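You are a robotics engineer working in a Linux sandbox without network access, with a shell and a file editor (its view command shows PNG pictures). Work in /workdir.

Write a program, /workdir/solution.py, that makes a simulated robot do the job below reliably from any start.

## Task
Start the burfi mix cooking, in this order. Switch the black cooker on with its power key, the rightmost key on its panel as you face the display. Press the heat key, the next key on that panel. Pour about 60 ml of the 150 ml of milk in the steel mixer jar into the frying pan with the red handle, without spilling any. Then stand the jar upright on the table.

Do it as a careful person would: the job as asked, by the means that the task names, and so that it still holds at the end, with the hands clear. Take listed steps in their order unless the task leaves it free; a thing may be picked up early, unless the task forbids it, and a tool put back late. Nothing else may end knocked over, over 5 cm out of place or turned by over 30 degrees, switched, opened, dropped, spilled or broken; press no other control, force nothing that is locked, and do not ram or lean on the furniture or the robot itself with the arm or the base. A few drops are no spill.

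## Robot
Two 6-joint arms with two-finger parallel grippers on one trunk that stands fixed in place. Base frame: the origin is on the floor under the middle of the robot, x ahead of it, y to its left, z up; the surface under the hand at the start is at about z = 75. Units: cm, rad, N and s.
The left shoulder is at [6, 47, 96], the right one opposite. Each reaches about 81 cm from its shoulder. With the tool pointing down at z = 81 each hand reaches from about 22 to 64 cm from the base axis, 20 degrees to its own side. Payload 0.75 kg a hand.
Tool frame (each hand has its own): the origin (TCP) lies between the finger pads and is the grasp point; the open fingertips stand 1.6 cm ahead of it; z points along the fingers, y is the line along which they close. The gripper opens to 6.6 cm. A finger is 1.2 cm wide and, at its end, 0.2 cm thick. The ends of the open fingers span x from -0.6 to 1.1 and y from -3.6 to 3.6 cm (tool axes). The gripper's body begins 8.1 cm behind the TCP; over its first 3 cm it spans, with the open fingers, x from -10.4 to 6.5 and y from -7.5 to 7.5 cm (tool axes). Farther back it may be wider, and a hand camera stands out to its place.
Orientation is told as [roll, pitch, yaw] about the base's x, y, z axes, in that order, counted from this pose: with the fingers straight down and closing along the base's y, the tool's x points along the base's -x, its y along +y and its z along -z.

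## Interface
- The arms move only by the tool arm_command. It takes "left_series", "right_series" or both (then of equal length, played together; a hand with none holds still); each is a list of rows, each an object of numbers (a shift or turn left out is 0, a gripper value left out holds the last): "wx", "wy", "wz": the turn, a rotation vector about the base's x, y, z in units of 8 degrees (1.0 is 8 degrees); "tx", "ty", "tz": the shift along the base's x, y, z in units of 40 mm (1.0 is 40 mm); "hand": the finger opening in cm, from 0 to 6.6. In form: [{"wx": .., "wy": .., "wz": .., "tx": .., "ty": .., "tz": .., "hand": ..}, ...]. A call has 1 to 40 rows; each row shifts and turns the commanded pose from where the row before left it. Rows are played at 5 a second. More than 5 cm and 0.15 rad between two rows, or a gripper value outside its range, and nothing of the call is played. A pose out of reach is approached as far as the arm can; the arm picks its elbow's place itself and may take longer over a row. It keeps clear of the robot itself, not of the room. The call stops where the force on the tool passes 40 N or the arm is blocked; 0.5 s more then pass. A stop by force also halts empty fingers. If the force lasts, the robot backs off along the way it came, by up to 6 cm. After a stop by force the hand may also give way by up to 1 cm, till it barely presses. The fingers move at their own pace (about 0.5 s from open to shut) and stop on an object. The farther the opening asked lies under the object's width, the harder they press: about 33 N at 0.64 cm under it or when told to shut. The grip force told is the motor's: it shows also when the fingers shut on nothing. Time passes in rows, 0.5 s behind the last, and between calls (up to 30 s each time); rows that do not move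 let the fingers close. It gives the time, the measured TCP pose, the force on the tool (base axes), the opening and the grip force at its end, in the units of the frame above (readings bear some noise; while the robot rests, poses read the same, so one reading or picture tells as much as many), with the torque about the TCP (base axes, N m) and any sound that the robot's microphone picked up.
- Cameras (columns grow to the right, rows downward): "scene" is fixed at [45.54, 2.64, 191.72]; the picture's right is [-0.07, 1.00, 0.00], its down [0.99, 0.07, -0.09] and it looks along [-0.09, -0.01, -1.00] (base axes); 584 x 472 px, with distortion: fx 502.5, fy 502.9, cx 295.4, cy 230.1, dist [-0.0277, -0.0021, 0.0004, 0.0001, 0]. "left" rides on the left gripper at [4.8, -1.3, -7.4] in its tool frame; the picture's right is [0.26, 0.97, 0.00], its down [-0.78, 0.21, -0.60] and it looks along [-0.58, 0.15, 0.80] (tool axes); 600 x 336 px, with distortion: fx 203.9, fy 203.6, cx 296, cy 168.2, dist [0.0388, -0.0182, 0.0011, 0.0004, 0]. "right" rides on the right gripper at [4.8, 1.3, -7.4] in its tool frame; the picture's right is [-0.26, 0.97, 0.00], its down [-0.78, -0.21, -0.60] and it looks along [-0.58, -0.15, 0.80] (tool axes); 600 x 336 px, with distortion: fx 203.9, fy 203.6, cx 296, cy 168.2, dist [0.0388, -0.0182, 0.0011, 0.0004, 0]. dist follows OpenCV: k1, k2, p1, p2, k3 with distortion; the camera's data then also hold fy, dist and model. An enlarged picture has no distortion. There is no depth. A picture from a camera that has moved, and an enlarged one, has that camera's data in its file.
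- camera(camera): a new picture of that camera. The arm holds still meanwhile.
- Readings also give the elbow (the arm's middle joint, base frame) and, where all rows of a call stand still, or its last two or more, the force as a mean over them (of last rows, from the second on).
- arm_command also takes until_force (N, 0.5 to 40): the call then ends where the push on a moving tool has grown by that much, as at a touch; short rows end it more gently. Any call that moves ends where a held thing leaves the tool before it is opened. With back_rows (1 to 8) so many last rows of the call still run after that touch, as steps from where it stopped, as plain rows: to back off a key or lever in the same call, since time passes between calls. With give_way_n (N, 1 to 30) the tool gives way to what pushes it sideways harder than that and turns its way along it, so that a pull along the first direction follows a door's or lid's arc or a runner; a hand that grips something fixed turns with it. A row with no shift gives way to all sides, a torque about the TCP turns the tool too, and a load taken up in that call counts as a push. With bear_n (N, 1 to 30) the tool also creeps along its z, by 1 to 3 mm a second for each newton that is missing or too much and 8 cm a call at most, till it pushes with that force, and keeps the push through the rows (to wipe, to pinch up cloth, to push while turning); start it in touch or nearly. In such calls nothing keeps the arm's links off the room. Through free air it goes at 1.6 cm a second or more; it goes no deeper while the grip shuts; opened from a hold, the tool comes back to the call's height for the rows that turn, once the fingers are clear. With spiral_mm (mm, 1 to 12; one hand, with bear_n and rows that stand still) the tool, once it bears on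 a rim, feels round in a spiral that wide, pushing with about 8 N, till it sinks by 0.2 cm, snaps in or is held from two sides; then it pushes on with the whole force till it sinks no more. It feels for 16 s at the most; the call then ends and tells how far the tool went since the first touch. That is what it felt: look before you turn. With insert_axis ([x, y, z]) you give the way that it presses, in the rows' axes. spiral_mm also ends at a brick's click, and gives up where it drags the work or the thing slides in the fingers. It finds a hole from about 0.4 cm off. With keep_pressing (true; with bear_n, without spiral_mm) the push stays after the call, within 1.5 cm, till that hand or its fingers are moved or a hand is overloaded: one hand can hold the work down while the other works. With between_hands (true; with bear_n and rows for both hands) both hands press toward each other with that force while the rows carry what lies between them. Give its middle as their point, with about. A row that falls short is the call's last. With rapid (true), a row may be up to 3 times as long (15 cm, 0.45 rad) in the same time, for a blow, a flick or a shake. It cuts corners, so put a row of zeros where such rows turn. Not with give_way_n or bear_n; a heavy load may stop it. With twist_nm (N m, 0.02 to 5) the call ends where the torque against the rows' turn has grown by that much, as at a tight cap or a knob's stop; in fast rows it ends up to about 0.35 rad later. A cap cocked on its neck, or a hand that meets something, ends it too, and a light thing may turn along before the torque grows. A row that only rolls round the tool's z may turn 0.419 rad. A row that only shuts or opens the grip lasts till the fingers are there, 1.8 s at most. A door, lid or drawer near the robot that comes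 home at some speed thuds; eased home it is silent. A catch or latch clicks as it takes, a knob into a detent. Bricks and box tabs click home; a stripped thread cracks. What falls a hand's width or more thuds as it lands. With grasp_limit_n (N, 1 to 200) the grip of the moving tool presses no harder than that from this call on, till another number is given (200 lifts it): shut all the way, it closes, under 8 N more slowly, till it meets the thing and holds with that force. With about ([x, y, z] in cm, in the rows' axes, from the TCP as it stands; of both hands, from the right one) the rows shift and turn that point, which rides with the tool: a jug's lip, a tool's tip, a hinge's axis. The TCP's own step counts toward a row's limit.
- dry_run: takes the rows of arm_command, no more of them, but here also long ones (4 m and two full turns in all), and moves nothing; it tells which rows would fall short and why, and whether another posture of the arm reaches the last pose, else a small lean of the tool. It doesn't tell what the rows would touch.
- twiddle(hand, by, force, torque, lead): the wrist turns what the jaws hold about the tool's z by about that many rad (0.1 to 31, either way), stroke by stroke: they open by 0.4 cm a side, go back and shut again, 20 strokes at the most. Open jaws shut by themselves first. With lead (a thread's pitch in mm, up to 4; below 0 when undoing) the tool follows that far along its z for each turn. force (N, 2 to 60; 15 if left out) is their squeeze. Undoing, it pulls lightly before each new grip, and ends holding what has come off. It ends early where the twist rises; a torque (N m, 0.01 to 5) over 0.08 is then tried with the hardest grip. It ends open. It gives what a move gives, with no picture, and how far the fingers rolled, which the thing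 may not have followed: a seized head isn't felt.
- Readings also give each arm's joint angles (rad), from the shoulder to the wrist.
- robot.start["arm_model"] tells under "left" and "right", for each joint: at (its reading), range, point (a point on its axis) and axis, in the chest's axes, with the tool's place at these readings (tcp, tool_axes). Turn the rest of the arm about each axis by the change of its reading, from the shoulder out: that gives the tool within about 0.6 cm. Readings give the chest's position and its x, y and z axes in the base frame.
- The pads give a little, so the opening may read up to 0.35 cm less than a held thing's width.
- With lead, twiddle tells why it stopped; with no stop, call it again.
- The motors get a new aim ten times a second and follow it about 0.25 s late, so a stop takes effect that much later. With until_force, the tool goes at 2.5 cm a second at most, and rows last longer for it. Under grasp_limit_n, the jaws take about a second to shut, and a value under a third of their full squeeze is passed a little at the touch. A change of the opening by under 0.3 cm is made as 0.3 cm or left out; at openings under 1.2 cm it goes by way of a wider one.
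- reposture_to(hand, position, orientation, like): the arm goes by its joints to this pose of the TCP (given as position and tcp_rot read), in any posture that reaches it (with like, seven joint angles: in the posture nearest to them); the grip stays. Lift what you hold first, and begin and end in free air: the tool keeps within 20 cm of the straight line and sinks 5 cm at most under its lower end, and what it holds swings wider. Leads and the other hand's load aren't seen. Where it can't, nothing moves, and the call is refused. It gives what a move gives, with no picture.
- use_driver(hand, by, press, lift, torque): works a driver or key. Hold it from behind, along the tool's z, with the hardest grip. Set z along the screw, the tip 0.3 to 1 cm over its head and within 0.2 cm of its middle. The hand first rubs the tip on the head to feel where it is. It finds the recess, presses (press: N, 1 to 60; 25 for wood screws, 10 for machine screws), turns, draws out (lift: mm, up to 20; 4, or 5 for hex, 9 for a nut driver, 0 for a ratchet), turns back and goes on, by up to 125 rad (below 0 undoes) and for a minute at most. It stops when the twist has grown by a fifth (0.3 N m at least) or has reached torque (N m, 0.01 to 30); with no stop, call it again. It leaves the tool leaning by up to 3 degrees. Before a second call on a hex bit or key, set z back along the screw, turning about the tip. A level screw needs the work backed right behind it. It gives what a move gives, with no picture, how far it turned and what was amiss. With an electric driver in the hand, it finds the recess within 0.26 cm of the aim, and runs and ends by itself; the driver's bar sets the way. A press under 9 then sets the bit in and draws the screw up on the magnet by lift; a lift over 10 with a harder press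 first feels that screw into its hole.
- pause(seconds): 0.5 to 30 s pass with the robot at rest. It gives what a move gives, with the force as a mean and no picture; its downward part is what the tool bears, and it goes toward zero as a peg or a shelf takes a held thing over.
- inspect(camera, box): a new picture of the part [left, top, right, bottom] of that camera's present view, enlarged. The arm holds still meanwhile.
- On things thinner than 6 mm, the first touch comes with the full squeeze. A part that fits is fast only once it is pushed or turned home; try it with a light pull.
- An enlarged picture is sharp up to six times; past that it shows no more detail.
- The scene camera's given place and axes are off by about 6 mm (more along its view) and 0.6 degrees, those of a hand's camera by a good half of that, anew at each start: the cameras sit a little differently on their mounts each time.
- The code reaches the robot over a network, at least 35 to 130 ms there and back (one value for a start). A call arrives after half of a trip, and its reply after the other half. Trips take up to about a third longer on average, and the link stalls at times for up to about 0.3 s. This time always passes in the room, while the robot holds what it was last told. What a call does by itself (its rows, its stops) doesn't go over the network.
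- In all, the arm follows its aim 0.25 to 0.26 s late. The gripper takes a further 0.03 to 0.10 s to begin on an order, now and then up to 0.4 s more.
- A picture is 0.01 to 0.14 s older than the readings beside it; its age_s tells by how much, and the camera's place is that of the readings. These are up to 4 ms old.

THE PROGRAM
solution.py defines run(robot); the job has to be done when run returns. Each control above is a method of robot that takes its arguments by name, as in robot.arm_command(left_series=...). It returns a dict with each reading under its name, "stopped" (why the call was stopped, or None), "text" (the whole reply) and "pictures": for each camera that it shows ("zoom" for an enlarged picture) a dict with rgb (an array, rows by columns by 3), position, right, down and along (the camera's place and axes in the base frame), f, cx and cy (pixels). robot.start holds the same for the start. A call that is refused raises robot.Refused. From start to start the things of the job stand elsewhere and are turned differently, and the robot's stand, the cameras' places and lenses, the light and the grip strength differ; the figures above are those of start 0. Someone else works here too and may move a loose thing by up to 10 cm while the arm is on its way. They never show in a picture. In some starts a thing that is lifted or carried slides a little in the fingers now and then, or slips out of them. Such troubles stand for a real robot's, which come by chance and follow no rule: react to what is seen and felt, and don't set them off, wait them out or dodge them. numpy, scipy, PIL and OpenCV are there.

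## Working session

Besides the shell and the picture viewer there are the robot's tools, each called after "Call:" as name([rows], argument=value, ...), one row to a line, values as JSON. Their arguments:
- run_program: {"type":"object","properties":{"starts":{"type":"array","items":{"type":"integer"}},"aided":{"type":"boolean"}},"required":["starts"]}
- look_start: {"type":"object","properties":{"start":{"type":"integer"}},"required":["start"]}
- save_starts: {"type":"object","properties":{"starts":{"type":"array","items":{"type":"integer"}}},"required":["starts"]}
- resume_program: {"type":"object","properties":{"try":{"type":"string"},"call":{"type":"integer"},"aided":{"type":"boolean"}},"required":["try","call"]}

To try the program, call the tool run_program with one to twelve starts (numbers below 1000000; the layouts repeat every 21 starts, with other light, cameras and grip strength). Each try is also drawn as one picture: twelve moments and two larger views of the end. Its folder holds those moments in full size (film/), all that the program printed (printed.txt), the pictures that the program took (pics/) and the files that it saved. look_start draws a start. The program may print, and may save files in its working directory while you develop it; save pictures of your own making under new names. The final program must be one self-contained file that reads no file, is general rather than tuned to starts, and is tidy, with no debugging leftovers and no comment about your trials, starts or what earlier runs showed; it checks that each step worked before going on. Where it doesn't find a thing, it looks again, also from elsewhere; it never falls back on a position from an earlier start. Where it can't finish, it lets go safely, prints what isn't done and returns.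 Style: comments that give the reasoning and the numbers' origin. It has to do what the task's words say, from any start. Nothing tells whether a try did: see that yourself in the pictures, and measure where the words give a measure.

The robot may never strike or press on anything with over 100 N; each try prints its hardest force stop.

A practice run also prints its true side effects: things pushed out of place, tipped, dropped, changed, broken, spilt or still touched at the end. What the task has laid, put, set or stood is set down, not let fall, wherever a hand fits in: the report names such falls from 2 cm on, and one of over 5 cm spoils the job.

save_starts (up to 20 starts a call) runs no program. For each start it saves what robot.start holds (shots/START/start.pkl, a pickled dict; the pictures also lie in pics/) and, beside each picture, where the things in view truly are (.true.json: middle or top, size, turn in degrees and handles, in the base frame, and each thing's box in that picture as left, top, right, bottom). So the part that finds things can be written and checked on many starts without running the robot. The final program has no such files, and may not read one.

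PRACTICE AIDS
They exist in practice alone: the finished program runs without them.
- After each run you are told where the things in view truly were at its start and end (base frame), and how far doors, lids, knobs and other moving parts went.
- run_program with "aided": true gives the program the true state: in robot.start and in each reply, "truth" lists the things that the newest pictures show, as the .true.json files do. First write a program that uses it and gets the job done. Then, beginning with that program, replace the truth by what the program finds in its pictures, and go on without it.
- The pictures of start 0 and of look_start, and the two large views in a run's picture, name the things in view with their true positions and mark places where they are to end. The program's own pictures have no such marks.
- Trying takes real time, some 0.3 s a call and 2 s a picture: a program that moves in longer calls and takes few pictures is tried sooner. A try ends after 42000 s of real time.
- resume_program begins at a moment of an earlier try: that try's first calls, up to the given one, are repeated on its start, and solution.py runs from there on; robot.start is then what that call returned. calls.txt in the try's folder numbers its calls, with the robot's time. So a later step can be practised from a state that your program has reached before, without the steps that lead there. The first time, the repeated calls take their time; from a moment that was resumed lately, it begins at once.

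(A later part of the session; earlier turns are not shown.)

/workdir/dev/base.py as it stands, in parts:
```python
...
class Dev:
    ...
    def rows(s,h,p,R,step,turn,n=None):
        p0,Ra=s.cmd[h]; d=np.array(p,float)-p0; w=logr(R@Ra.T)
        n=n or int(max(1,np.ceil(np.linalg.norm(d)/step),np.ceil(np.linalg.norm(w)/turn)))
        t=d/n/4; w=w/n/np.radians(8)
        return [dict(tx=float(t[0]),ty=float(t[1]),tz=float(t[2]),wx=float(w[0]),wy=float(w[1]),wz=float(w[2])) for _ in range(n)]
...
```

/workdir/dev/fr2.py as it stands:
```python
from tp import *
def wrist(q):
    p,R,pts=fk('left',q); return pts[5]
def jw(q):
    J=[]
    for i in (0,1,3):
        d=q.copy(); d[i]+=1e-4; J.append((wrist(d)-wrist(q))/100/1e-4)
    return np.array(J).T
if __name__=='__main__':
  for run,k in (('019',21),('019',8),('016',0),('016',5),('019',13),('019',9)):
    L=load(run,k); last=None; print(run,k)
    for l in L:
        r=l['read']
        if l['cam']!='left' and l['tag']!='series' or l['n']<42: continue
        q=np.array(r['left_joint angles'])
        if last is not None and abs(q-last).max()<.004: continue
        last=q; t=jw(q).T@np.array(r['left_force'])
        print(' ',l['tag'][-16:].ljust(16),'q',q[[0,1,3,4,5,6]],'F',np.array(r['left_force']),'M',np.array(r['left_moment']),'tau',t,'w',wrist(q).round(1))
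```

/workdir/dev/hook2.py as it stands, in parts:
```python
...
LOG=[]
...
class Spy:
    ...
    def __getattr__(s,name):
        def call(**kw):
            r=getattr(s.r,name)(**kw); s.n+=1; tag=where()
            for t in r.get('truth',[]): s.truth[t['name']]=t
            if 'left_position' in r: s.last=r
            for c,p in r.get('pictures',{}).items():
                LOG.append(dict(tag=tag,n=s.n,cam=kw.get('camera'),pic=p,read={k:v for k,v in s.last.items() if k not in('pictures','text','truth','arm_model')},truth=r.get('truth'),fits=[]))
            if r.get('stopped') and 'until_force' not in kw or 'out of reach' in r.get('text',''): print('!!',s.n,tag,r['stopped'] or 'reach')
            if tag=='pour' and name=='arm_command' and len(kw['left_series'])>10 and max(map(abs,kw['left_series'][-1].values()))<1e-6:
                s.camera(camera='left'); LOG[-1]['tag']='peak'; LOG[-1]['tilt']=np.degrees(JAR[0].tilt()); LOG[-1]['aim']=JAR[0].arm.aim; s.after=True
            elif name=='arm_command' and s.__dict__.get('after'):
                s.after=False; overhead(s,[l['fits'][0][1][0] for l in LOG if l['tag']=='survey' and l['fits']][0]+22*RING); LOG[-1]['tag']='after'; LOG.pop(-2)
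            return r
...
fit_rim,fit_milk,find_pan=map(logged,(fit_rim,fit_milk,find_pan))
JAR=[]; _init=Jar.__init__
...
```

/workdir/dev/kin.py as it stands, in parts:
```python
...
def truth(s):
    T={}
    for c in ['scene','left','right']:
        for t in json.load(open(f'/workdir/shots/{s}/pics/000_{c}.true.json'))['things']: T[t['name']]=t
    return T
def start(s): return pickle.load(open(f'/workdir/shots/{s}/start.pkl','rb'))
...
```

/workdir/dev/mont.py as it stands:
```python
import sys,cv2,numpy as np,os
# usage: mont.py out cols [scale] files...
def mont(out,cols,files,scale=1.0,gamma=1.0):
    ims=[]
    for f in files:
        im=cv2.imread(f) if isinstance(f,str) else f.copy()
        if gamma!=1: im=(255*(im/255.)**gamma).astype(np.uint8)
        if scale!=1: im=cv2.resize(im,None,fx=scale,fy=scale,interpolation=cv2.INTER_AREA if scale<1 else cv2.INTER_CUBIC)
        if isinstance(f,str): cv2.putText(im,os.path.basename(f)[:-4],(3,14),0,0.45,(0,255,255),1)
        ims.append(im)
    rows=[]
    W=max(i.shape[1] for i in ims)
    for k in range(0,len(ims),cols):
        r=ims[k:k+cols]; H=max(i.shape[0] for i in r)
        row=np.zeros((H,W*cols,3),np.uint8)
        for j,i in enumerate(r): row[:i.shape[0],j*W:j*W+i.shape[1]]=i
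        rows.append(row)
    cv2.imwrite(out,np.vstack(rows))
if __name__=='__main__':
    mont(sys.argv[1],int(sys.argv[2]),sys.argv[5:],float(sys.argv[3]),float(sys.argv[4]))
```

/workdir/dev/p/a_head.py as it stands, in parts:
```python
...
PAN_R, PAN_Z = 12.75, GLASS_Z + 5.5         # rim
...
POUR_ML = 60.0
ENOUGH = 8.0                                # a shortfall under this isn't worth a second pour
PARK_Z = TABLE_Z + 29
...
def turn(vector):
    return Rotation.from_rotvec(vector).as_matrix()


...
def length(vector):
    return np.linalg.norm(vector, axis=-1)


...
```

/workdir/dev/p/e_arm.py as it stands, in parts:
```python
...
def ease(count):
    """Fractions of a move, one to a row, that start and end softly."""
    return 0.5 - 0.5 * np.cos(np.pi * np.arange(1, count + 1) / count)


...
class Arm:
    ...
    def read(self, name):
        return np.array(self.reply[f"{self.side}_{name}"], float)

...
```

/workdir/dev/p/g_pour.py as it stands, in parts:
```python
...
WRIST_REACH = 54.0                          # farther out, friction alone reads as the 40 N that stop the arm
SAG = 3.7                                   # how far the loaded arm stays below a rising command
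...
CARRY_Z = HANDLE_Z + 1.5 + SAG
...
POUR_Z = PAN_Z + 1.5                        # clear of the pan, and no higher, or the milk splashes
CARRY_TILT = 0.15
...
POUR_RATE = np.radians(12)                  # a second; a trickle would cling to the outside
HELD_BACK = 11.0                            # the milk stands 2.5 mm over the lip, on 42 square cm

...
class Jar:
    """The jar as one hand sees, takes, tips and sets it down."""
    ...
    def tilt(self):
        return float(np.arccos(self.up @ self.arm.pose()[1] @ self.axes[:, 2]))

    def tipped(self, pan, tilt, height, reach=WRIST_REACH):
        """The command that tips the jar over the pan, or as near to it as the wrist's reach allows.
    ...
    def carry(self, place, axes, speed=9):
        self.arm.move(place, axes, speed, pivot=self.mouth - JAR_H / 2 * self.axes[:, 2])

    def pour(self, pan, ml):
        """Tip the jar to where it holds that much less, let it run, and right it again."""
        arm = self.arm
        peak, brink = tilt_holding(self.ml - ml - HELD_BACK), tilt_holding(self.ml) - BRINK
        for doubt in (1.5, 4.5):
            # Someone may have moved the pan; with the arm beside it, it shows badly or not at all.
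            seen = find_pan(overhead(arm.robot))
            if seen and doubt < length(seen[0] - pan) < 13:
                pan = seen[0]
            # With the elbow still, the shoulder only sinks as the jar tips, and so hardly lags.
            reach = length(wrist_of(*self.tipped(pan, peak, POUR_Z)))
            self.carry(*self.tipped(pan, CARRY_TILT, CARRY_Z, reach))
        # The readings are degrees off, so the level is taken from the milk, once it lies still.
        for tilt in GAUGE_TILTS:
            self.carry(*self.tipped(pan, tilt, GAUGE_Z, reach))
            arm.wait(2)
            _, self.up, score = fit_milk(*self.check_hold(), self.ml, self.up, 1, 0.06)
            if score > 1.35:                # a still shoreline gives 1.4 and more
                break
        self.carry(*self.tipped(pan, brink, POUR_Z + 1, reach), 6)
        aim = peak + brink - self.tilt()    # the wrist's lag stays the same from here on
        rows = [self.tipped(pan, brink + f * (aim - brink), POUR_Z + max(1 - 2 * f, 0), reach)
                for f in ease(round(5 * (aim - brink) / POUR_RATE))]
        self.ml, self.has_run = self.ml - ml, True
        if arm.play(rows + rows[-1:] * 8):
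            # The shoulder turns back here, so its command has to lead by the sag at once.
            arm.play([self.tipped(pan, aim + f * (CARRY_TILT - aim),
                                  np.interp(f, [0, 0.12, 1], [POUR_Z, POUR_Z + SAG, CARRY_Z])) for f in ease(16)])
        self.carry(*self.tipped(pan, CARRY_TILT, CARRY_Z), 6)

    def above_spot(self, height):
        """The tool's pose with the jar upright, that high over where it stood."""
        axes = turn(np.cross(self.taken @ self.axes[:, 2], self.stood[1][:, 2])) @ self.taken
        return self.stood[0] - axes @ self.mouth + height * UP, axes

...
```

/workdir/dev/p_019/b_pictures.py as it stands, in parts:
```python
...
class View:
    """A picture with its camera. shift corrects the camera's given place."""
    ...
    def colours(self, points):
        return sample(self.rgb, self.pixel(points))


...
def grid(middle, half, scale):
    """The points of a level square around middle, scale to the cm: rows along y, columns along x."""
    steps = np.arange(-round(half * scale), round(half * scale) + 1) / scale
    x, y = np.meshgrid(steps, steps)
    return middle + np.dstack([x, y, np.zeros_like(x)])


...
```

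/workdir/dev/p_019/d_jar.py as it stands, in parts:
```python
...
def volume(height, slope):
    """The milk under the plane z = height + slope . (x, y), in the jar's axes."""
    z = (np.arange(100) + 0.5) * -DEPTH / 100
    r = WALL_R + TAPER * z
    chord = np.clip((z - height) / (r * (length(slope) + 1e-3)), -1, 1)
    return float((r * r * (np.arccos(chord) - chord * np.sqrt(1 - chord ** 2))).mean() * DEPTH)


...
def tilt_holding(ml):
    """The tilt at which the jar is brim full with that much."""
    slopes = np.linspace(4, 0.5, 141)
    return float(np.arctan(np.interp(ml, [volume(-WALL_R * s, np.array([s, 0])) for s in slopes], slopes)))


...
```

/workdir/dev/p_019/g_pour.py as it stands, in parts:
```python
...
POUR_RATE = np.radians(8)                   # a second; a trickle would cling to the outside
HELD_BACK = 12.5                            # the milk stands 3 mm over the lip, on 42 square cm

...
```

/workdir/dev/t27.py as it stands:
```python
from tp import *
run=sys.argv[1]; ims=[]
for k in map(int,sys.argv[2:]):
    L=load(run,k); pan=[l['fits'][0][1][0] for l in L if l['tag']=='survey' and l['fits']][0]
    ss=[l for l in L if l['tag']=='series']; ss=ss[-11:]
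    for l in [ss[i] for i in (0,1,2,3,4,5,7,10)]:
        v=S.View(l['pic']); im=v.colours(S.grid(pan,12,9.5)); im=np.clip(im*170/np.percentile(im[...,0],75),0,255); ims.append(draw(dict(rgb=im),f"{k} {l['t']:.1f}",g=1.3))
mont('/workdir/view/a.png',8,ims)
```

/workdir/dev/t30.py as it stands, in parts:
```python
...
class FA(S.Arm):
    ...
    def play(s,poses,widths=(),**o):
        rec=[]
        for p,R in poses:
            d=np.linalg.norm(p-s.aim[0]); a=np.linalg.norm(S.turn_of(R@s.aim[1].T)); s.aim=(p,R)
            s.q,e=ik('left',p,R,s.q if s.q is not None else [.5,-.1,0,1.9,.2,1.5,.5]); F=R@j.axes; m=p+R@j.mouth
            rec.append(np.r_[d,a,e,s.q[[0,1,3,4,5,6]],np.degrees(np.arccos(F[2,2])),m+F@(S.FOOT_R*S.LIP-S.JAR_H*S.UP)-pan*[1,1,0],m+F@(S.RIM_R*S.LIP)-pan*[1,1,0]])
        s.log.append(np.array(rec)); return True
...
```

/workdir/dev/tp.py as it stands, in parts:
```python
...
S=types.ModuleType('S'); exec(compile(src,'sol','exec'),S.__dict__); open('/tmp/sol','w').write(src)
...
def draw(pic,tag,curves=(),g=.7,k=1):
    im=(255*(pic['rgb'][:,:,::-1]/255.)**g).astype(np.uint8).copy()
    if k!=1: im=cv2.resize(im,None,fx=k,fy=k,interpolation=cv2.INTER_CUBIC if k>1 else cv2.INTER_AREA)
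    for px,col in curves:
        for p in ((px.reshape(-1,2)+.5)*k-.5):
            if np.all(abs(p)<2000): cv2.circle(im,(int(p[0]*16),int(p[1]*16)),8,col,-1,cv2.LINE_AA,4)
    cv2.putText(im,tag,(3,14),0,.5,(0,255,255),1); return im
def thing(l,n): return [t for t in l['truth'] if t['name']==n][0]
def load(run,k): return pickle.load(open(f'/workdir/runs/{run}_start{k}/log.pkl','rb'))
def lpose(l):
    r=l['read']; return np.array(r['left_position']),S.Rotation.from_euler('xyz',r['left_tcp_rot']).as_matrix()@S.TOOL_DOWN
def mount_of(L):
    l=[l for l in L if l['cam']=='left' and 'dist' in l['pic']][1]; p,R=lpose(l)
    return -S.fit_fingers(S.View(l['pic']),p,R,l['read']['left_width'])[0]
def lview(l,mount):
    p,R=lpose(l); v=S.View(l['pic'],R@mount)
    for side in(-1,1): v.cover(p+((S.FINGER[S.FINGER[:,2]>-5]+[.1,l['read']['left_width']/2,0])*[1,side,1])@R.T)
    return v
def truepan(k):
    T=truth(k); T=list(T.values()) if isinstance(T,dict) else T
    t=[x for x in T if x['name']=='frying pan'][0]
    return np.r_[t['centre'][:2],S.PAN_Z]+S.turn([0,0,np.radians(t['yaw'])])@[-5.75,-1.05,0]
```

View /workdir/view/a.png

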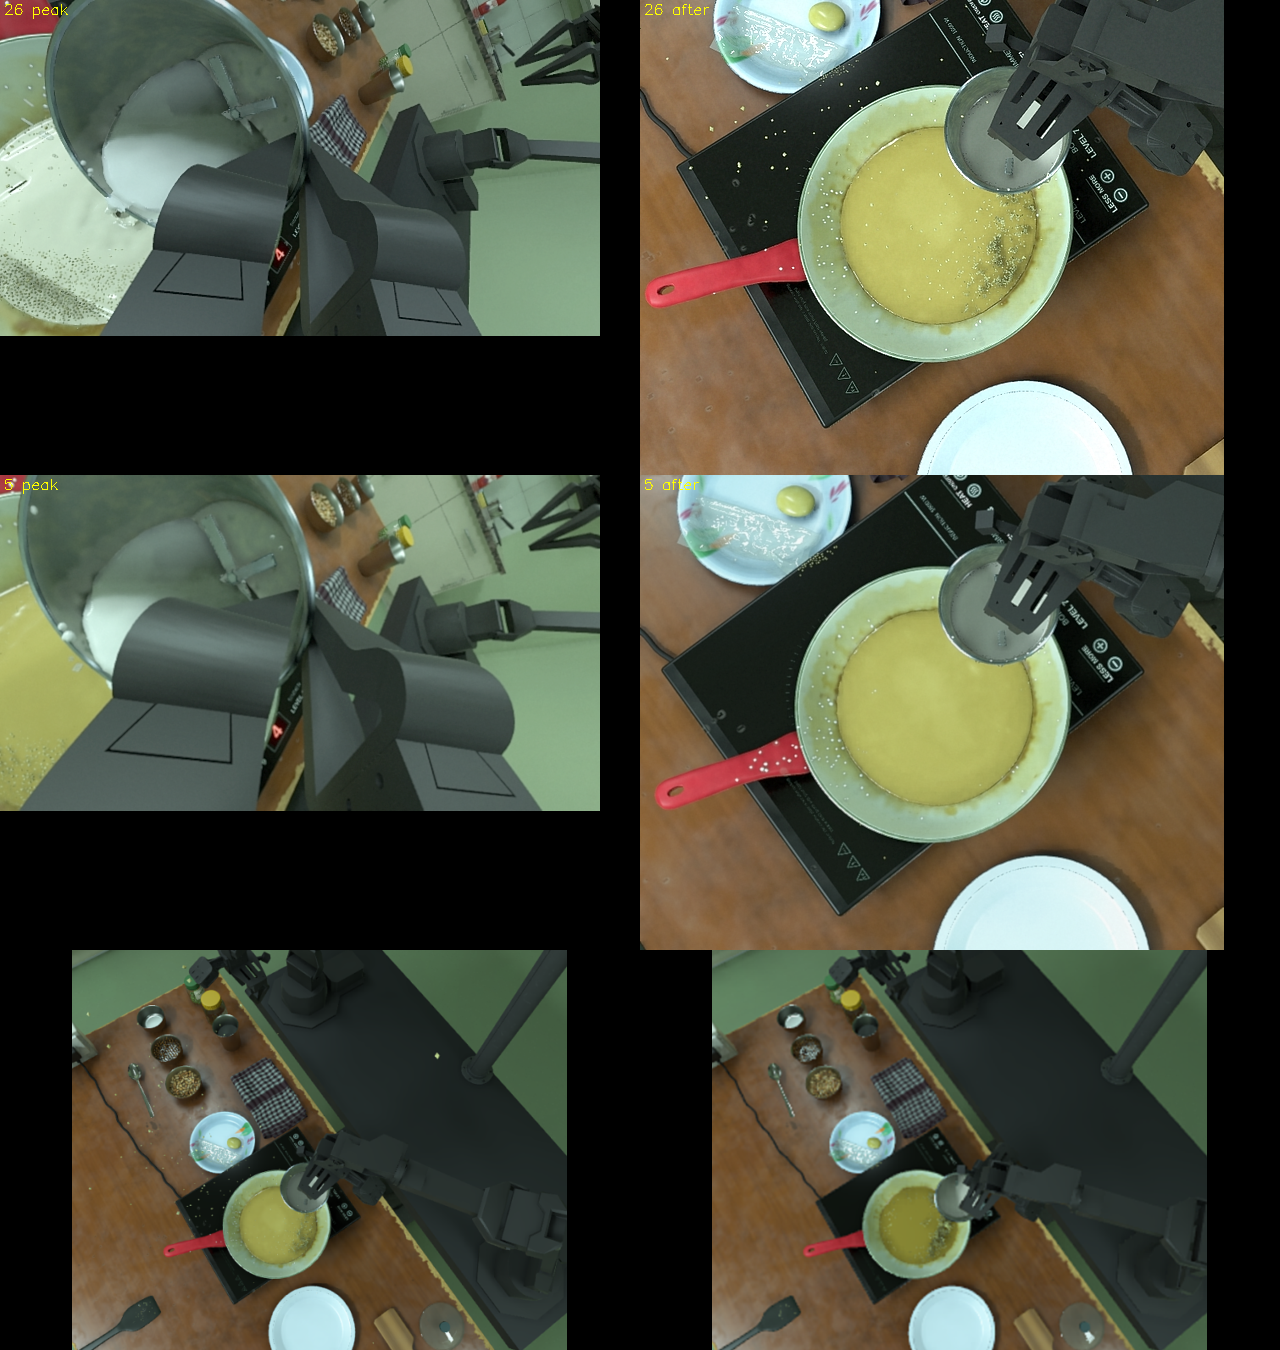

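```bash
cd /workdir/dev && python t27.py 019 5 26 10 13 8 11 21 && cp ../view/a.png ../view/b.png && python - <<'E'
from tp import *
ims=[]
for k in range(21):
    st=start(k); v=S.View(st['pictures']['scene']); t=truth(k)['frying pan']; pan=truepan(k)
    f=S.find_pan(v); pan=f[0] if f else pan
    g=S.grid(np.zeros(3),13,7)@S.turn(np.radians(t['yaw'])*S.UP).T+pan
    im=v.colours(g); im=np.clip(im*170/np.percentile(im[...,0],85),0,255); ims.append(draw(dict(rgb=im),f"{k}",g=1.1))
mont('/workdir/view/a.png',7,ims)
E
```

```text
(no output)
```

View /workdir/view/b.png

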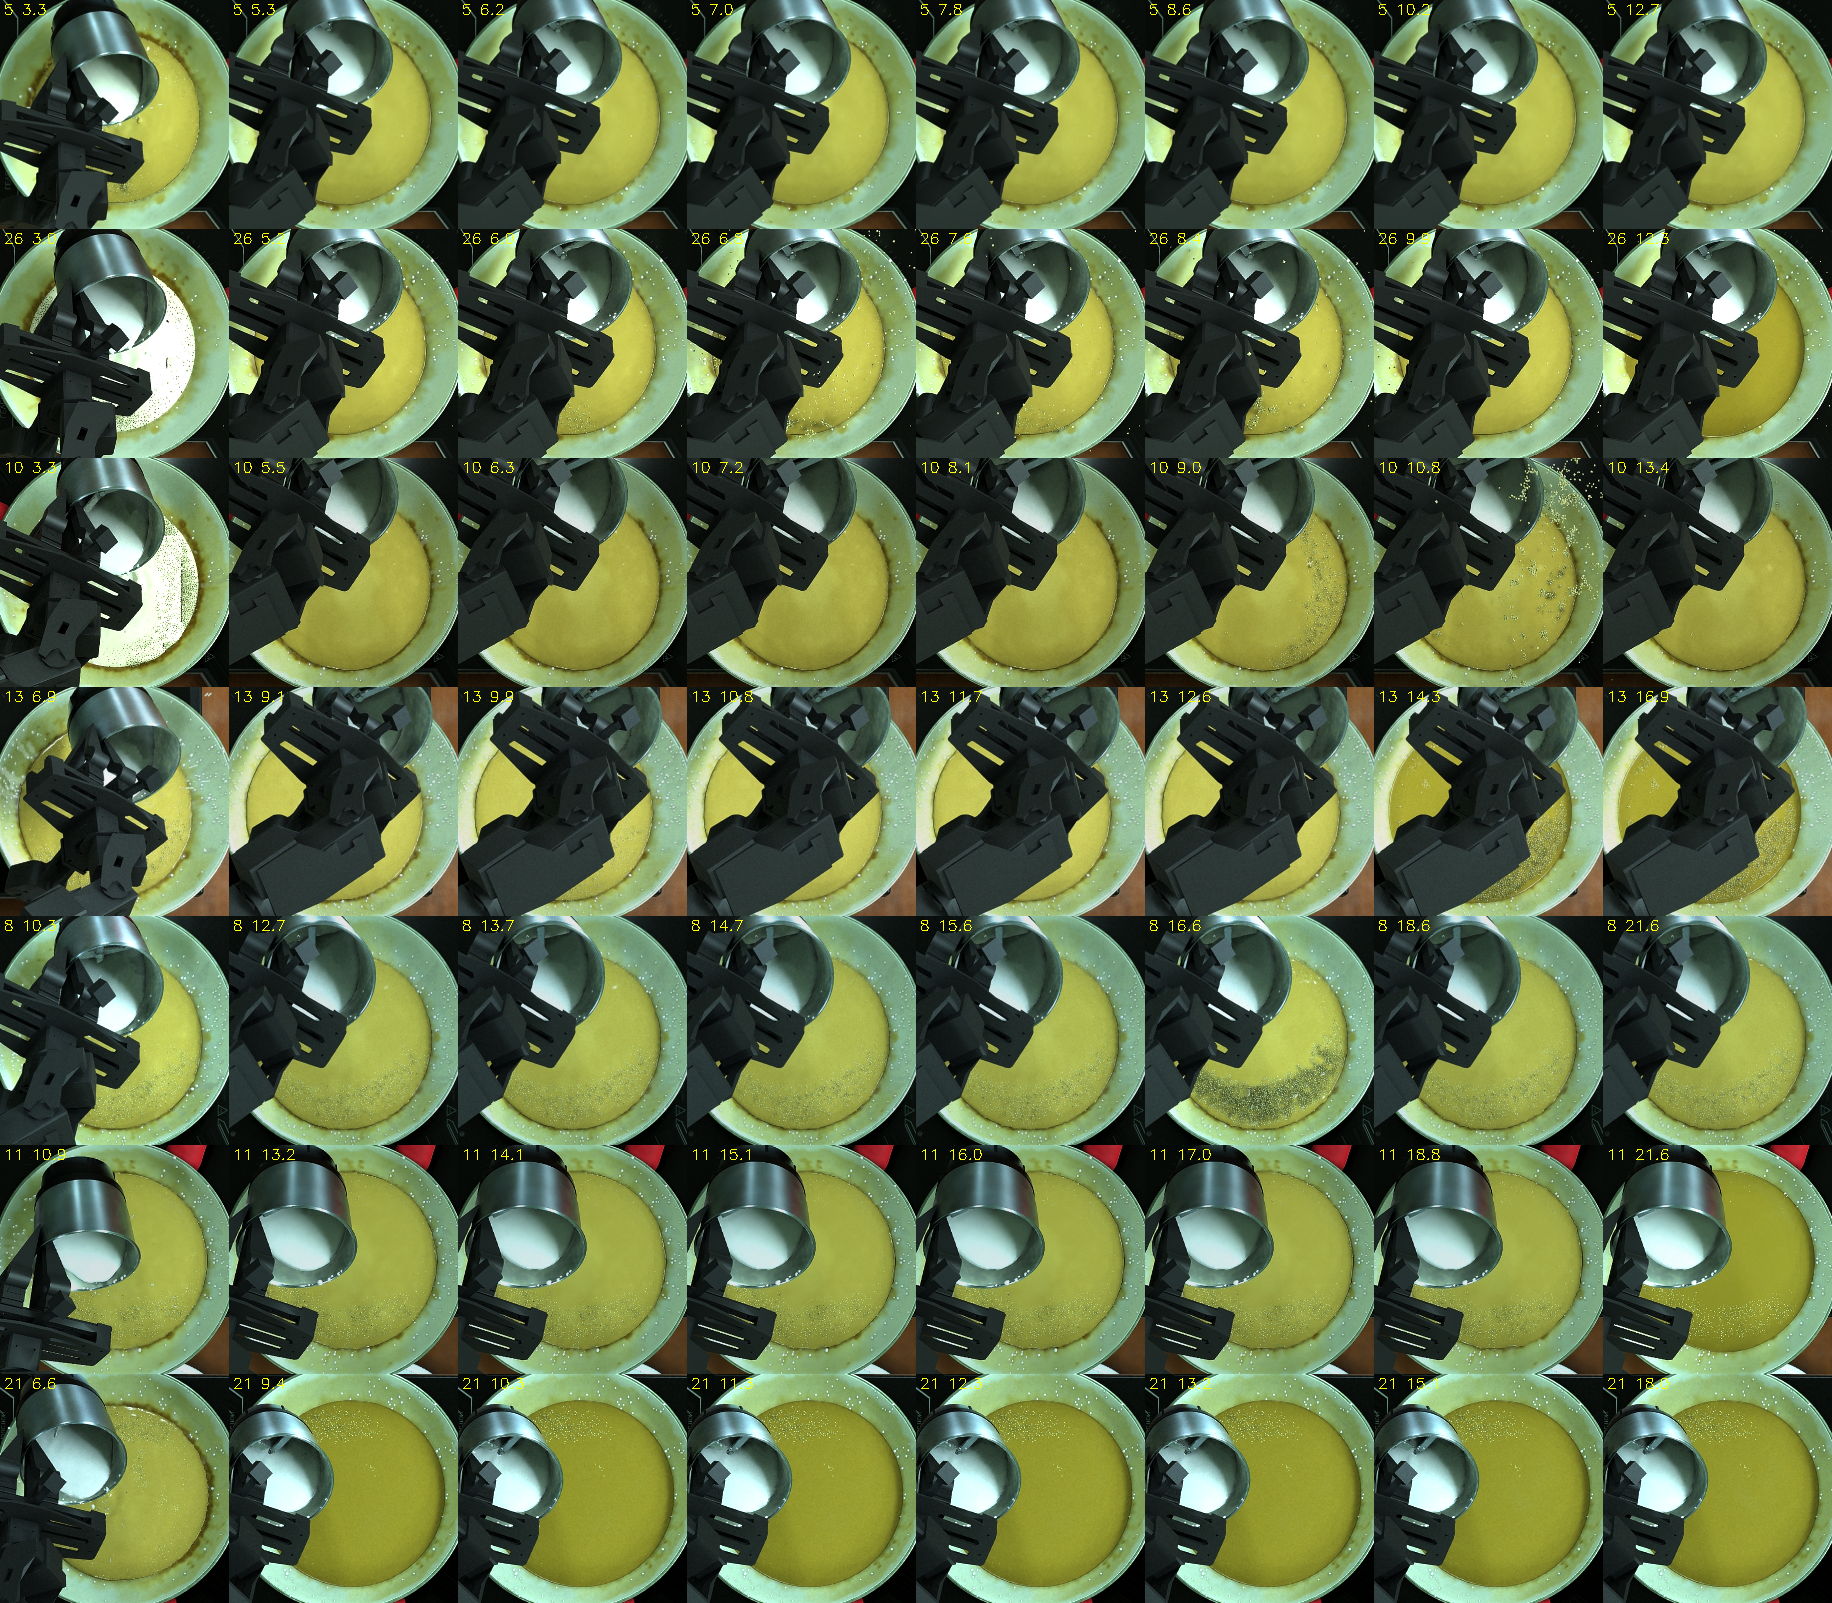

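View /workdir/view/a.png

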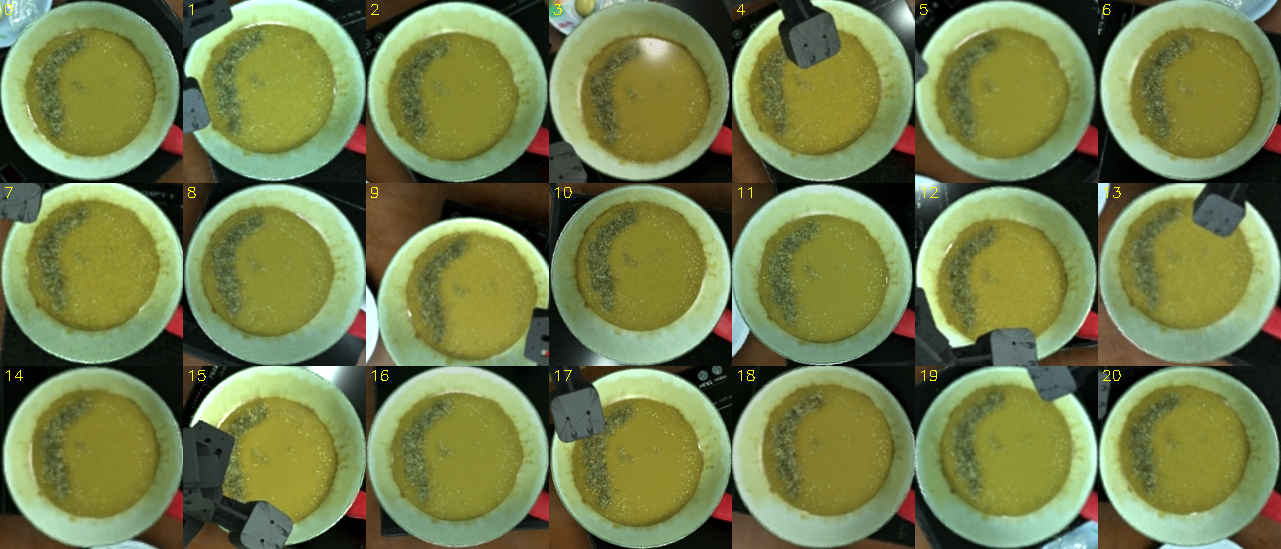

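```bash
cd /workdir/dev && cat > t32.py <<'E'
from tp import *
run=sys.argv[1]
for k in map(int,sys.argv[2:]):
    L=load(run,k); mt=mount_of(L)
    g=[o for l in L if l['tag']=='locate.gauge' for n,o in l['fits'] if n=='fit_milk']
    pk=[l for l in L if l['tag']=='peak'][0]
    l=[l for l in L if l['tag']=='pour.check_hold' and l['n']<pk['n']][-1]; p,R=lpose(l)
    m,F,_=max([o for n,o in l['fits'] if n=='fit_rim'],key=lambda f:f[2]); up=[o for n,o in l['fits'] if n=='fit_milk'][0][1]
    mouth,axes=(m-p)@R,R.T@F; t26=np.degrees(np.arccos(up@F[:,2])); T26=thing(l,'mixer jar')['tilt']
    p2,R2=lpose(pk); v=lview(pk,mt)
    m2,F2,q=S.fit_rim(v,p2+R2@mouth,R2@axes,.2,.03,hinge=p2+R2@S.PINCH)
    e1=np.degrees(np.arccos(up@R2@axes[:,2])); e2=np.degrees(np.arccos(up@F2[:,2])); T=thing(pk,'mixer jar')['tilt']
    geo=S.volume(-S.WALL_R*np.tan(np.radians(T)),np.array([np.tan(np.radians(T)),0]))
    I=[0,1,3,4,5,6]
    print(k,f"g {t26:.1f}/{T26} | goal {np.degrees(S.tilt_holding(g[0][0]-71)):.1f} est {e1:.1f} refit {e2:.1f} (q {q:.2f}) true {T} | ml {g[0][0]:.0f} left {g[1][0] if g[1:] else 0:.1f} geo {geo:.1f} up",np.degrees(up[:2]).round(1),'jg',np.array(l['read']['left_joint angles'])[I],'jpk',np.array(pk['read']['left_joint angles'])[I])
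E
python t32.py 020 5 26 10 13 21 9 6 8
```

```text
5 g 20.5/20 | goal 56.8 est 56.9 refit 56.9 (q 1.31) true 56 | ml 149 left 92.8 geo 82.4 up [2.4 3.7] jg [0.89 0.16 1.55 0.27 1.   2.87] jpk [0.69 0.44 1.57 1.38 0.58 2.06]
26 g 19.7/20 | goal 56.9 est 57.4 refit 57.4 (q 1.41) true 57 | ml 149 left 88.0 geo 77.5 up [2.5 3.2] jg [0.89 0.16 1.54 0.24 1.03 2.87] jpk [0.68 0.43 1.58 1.34 0.59 2.07]
10 g 24.3/24 | goal 56.8 est 57.0 refit 61.4 (q 1.27) true 57 | ml 149 left 87.9 geo 77.5 up [1.  3.1] jg [0.72 0.2  1.49 0.39 1.13 2.75] jpk [0.55 0.47 1.53 1.3  0.67 2.09]
13 g 21.4/21 | goal 56.9 est 57.1 refit 57.4 (q 1.44) true 59 | ml 149 left 83.5 geo 68.1 up [-2.5  0.9] jg [0.8  0.36 1.27 0.22 1.05 2.88] jpk [0.62 0.6  1.34 1.26 0.57 2.14]
21 g 21.7/21 | goal 57.2 est 57.3 refit 57.3 (q 1.30) true 55 | ml 148 left 100.1 geo 87.5 up [4.1 1.9] jg [0.98 0.43 1.12 0.26 1.18 2.88] jpk [0.82 0.67 1.13 1.04 0.67 2.45]
9 g 22.5/22 | goal 57.1 est 57.5 refit 56.9 (q 1.35) true 57 | ml 148 left 92.2 geo 77.5 up [ 0.1 -0.2] jg [ 0.9  -0.25  2.    0.22  1.    2.89] jpk [0.66 0.1  2.03 1.44 0.56 1.88]
6 g 21.0/21 | goal 56.6 est 56.1 refit 58.4 (q 1.19) true 56 | ml 150 left 97.8 geo 82.4 up [-2.2 -1.1] jg [0.94 0.32 1.34 0.16 1.12 2.92] jpk [0.76 0.53 1.42 1.08 0.54 2.26]
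8 g 20.0/20 | goal 56.3 est 57.0 refit 57.3 (q 1.49) true 58 | ml 152 left 88.1 geo 72.7 up [0.4 3.4] jg [0.82 0.42 1.19 0.22 1.05 2.89] jpk [0.64 0.65 1.23 1.21 0.57 2.24]
```

Call:
save_starts(starts=[47,68,89,110,131,152,173,194,215,236])

```text
shots/47: start.pkl, pics/000_scene.true.json, pics/000_right.true.json, pics/000_left.true.json
shots/68: start.pkl, pics/000_scene.true.json, pics/000_right.true.json, pics/000_left.true.json
shots/89: start.pkl, pics/000_scene.true.json, pics/000_right.true.json, pics/000_left.true.json
shots/110: start.pkl, pics/000_scene.true.json, pics/000_right.true.json, pics/000_left.true.json
shots/131: start.pkl, pics/000_scene.true.json, pics/000_right.true.json, pics/000_left.true.json
shots/152: start.pkl, pics/000_scene.true.json, pics/000_right.true.json, pics/000_left.true.json
shots/173: start.pkl, pics/000_scene.true.json, pics/000_right.true.json, pics/000_left.true.json
shots/194: start.pkl, pics/000_scene.true.json, pics/000_right.true.json, pics/000_left.true.json
shots/215: start.pkl, pics/000_scene.true.json, pics/000_right.true.json, pics/000_left.true.json
shots/236: start.pkl, pics/000_scene.true.json, pics/000_right.true.json, pics/000_left.true.json
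```

```bash
cd /workdir/dev && python - <<'E'
s=open('p/g_pour.py').read()
a=s.index("        if arm.play(rows + rows[-1:] * 8):"); b=s.index("    def above_spot(")
s=s[:a]+'''        # On the way back the shoulder reverses, so its command has to lead by the sag at once. The
        # elbow opens meanwhile, for then the two joints' frictions cancel in the force reading.
        back = [self.tipped(pan, aim + f * (CARRY_TILT - aim),
                            np.interp(f, [0, 0.12, 1], [POUR_Z, POUR_Z + SAG, CARRY_Z]),
                            WRIST_REACH + 1.5 * np.sqrt(f)) for f in ease(16)]
        if not (arm.play(rows + rows[-1:] * 8) and arm.play(back)):
            self.carry(*back[-1], 7)

'''+s[b:]
s=s.replace("HELD_BACK = 11.0 ","HELD_BACK = 13.0 ").replace("stands 2.5 mm over","stands 3 mm over")
open('p/g_pour.py','w').write(s)
s=open('p/a_head.py').read(); s=s.replace("ENOUGH = 8.0 ","ENOUGH = 10.0"); open('p/a_head.py','w').write(s)
s=open('hook2.py').read()
s=s.replace("LOG[-1]['tilt']=np.degrees(JAR[0].tilt());","JAR[0].arm.reply=r; LOG[-1]['tilt']=np.degrees(JAR[0].tilt());").replace("s.after=True","s.after=3").replace("s.after=False;","s.after-=1;")
open('hook2.py','w').write(s)
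from kin import *
FP={k:[float(x) for x in np.round(start(k)['pictures']['scene']['position'],2)] for k in (5,26,47,68,89,110,131,152,173,194,215,236)}
print(FP)
open('x6.py','w').write('FP='+repr(FP)+'''
VAR=dict(zip(FP,'adabbccdeeff'))
_pour=Jar.pour
def pour(self,pan,ml):
    global find_pan,POUR_RATE,POUR_Z
    spy=self.arm.robot; v=VAR[min(FP,key=lambda k:length(np.array(FP[k])-spy.start['pictures']['scene']['position']))]; print('variant',v)
    t=spy.truth['frying pan']; pan=np.r_[t['centre'][:2],PAN_Z]+turn([0,0,np.radians(t['yaw'])])@[-5.75,-1.05,0]+[1.5,0,0]
    pan=pan+np.r_[dict(a=(4,-2),b=(-5.5,1),c=(-.7,3.5)).get(v,(0,0)),0]
    if v in 'df': POUR_RATE=np.radians(3.5)
    if v=='e': POUR_Z+=2.5
    if v=='f': POUR_Z-=2
    find_pan=lambda v:None
    _pour(self,pan,ml)
Jar.pour=pour
''')
E
./mk.sh hook2.py x6.py; python t30.py 0 5 9; grep -n ENOUGH p/a_head.py
```

```text
{5: [53.37, 25.86, 224.11], 26: [47.66, 23.67, 189.4], 47: [60.41, -19.17, 185.06], 68: [41.92, 20.4, 190.51], 89: [58.8, 1.64, 189.0], 110: [43.43, 42.24, 184.0], 131: [44.51, 21.77, 225.57], 152: [22.49, 25.67, 188.5], 173: [60.13, 16.1, 188.17], 194: [37.73, 19.12, 190.85], 215: [67.1, 21.39, 185.2], 236: [54.75, 23.7, 188.22]}
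built
0 max step [1.8  0.09 0.  ] j4 min 1.02 j6 0.66..1.53 j7 max 2.88 gauge foot [-11.76   6.58  92.  ] peak lip [-2.27  3.37 93.24] foot [-3.15 -5.36 88.2 ]
5 max step [1.7  0.09 0.  ] j4 min 1.02 j6 0.61..1.54 j7 max 2.91 gauge foot [-10.49   3.39  92.  ] peak lip [-0.    0.77 93.24] foot [ 0.04 -8.   88.2 ]
9 max step [1.57 0.09 0.  ] j4 min 1.02 j6 0.59..1.61 j7 max 2.94 gauge foot [-11.41   4.45  92.  ] peak lip [-0.03  0.77 93.24] foot [ 0.33 -7.99 88.2 ]
41:ENOUGH = 10.0                               # a shortfall under this isn't worth a second pour
```

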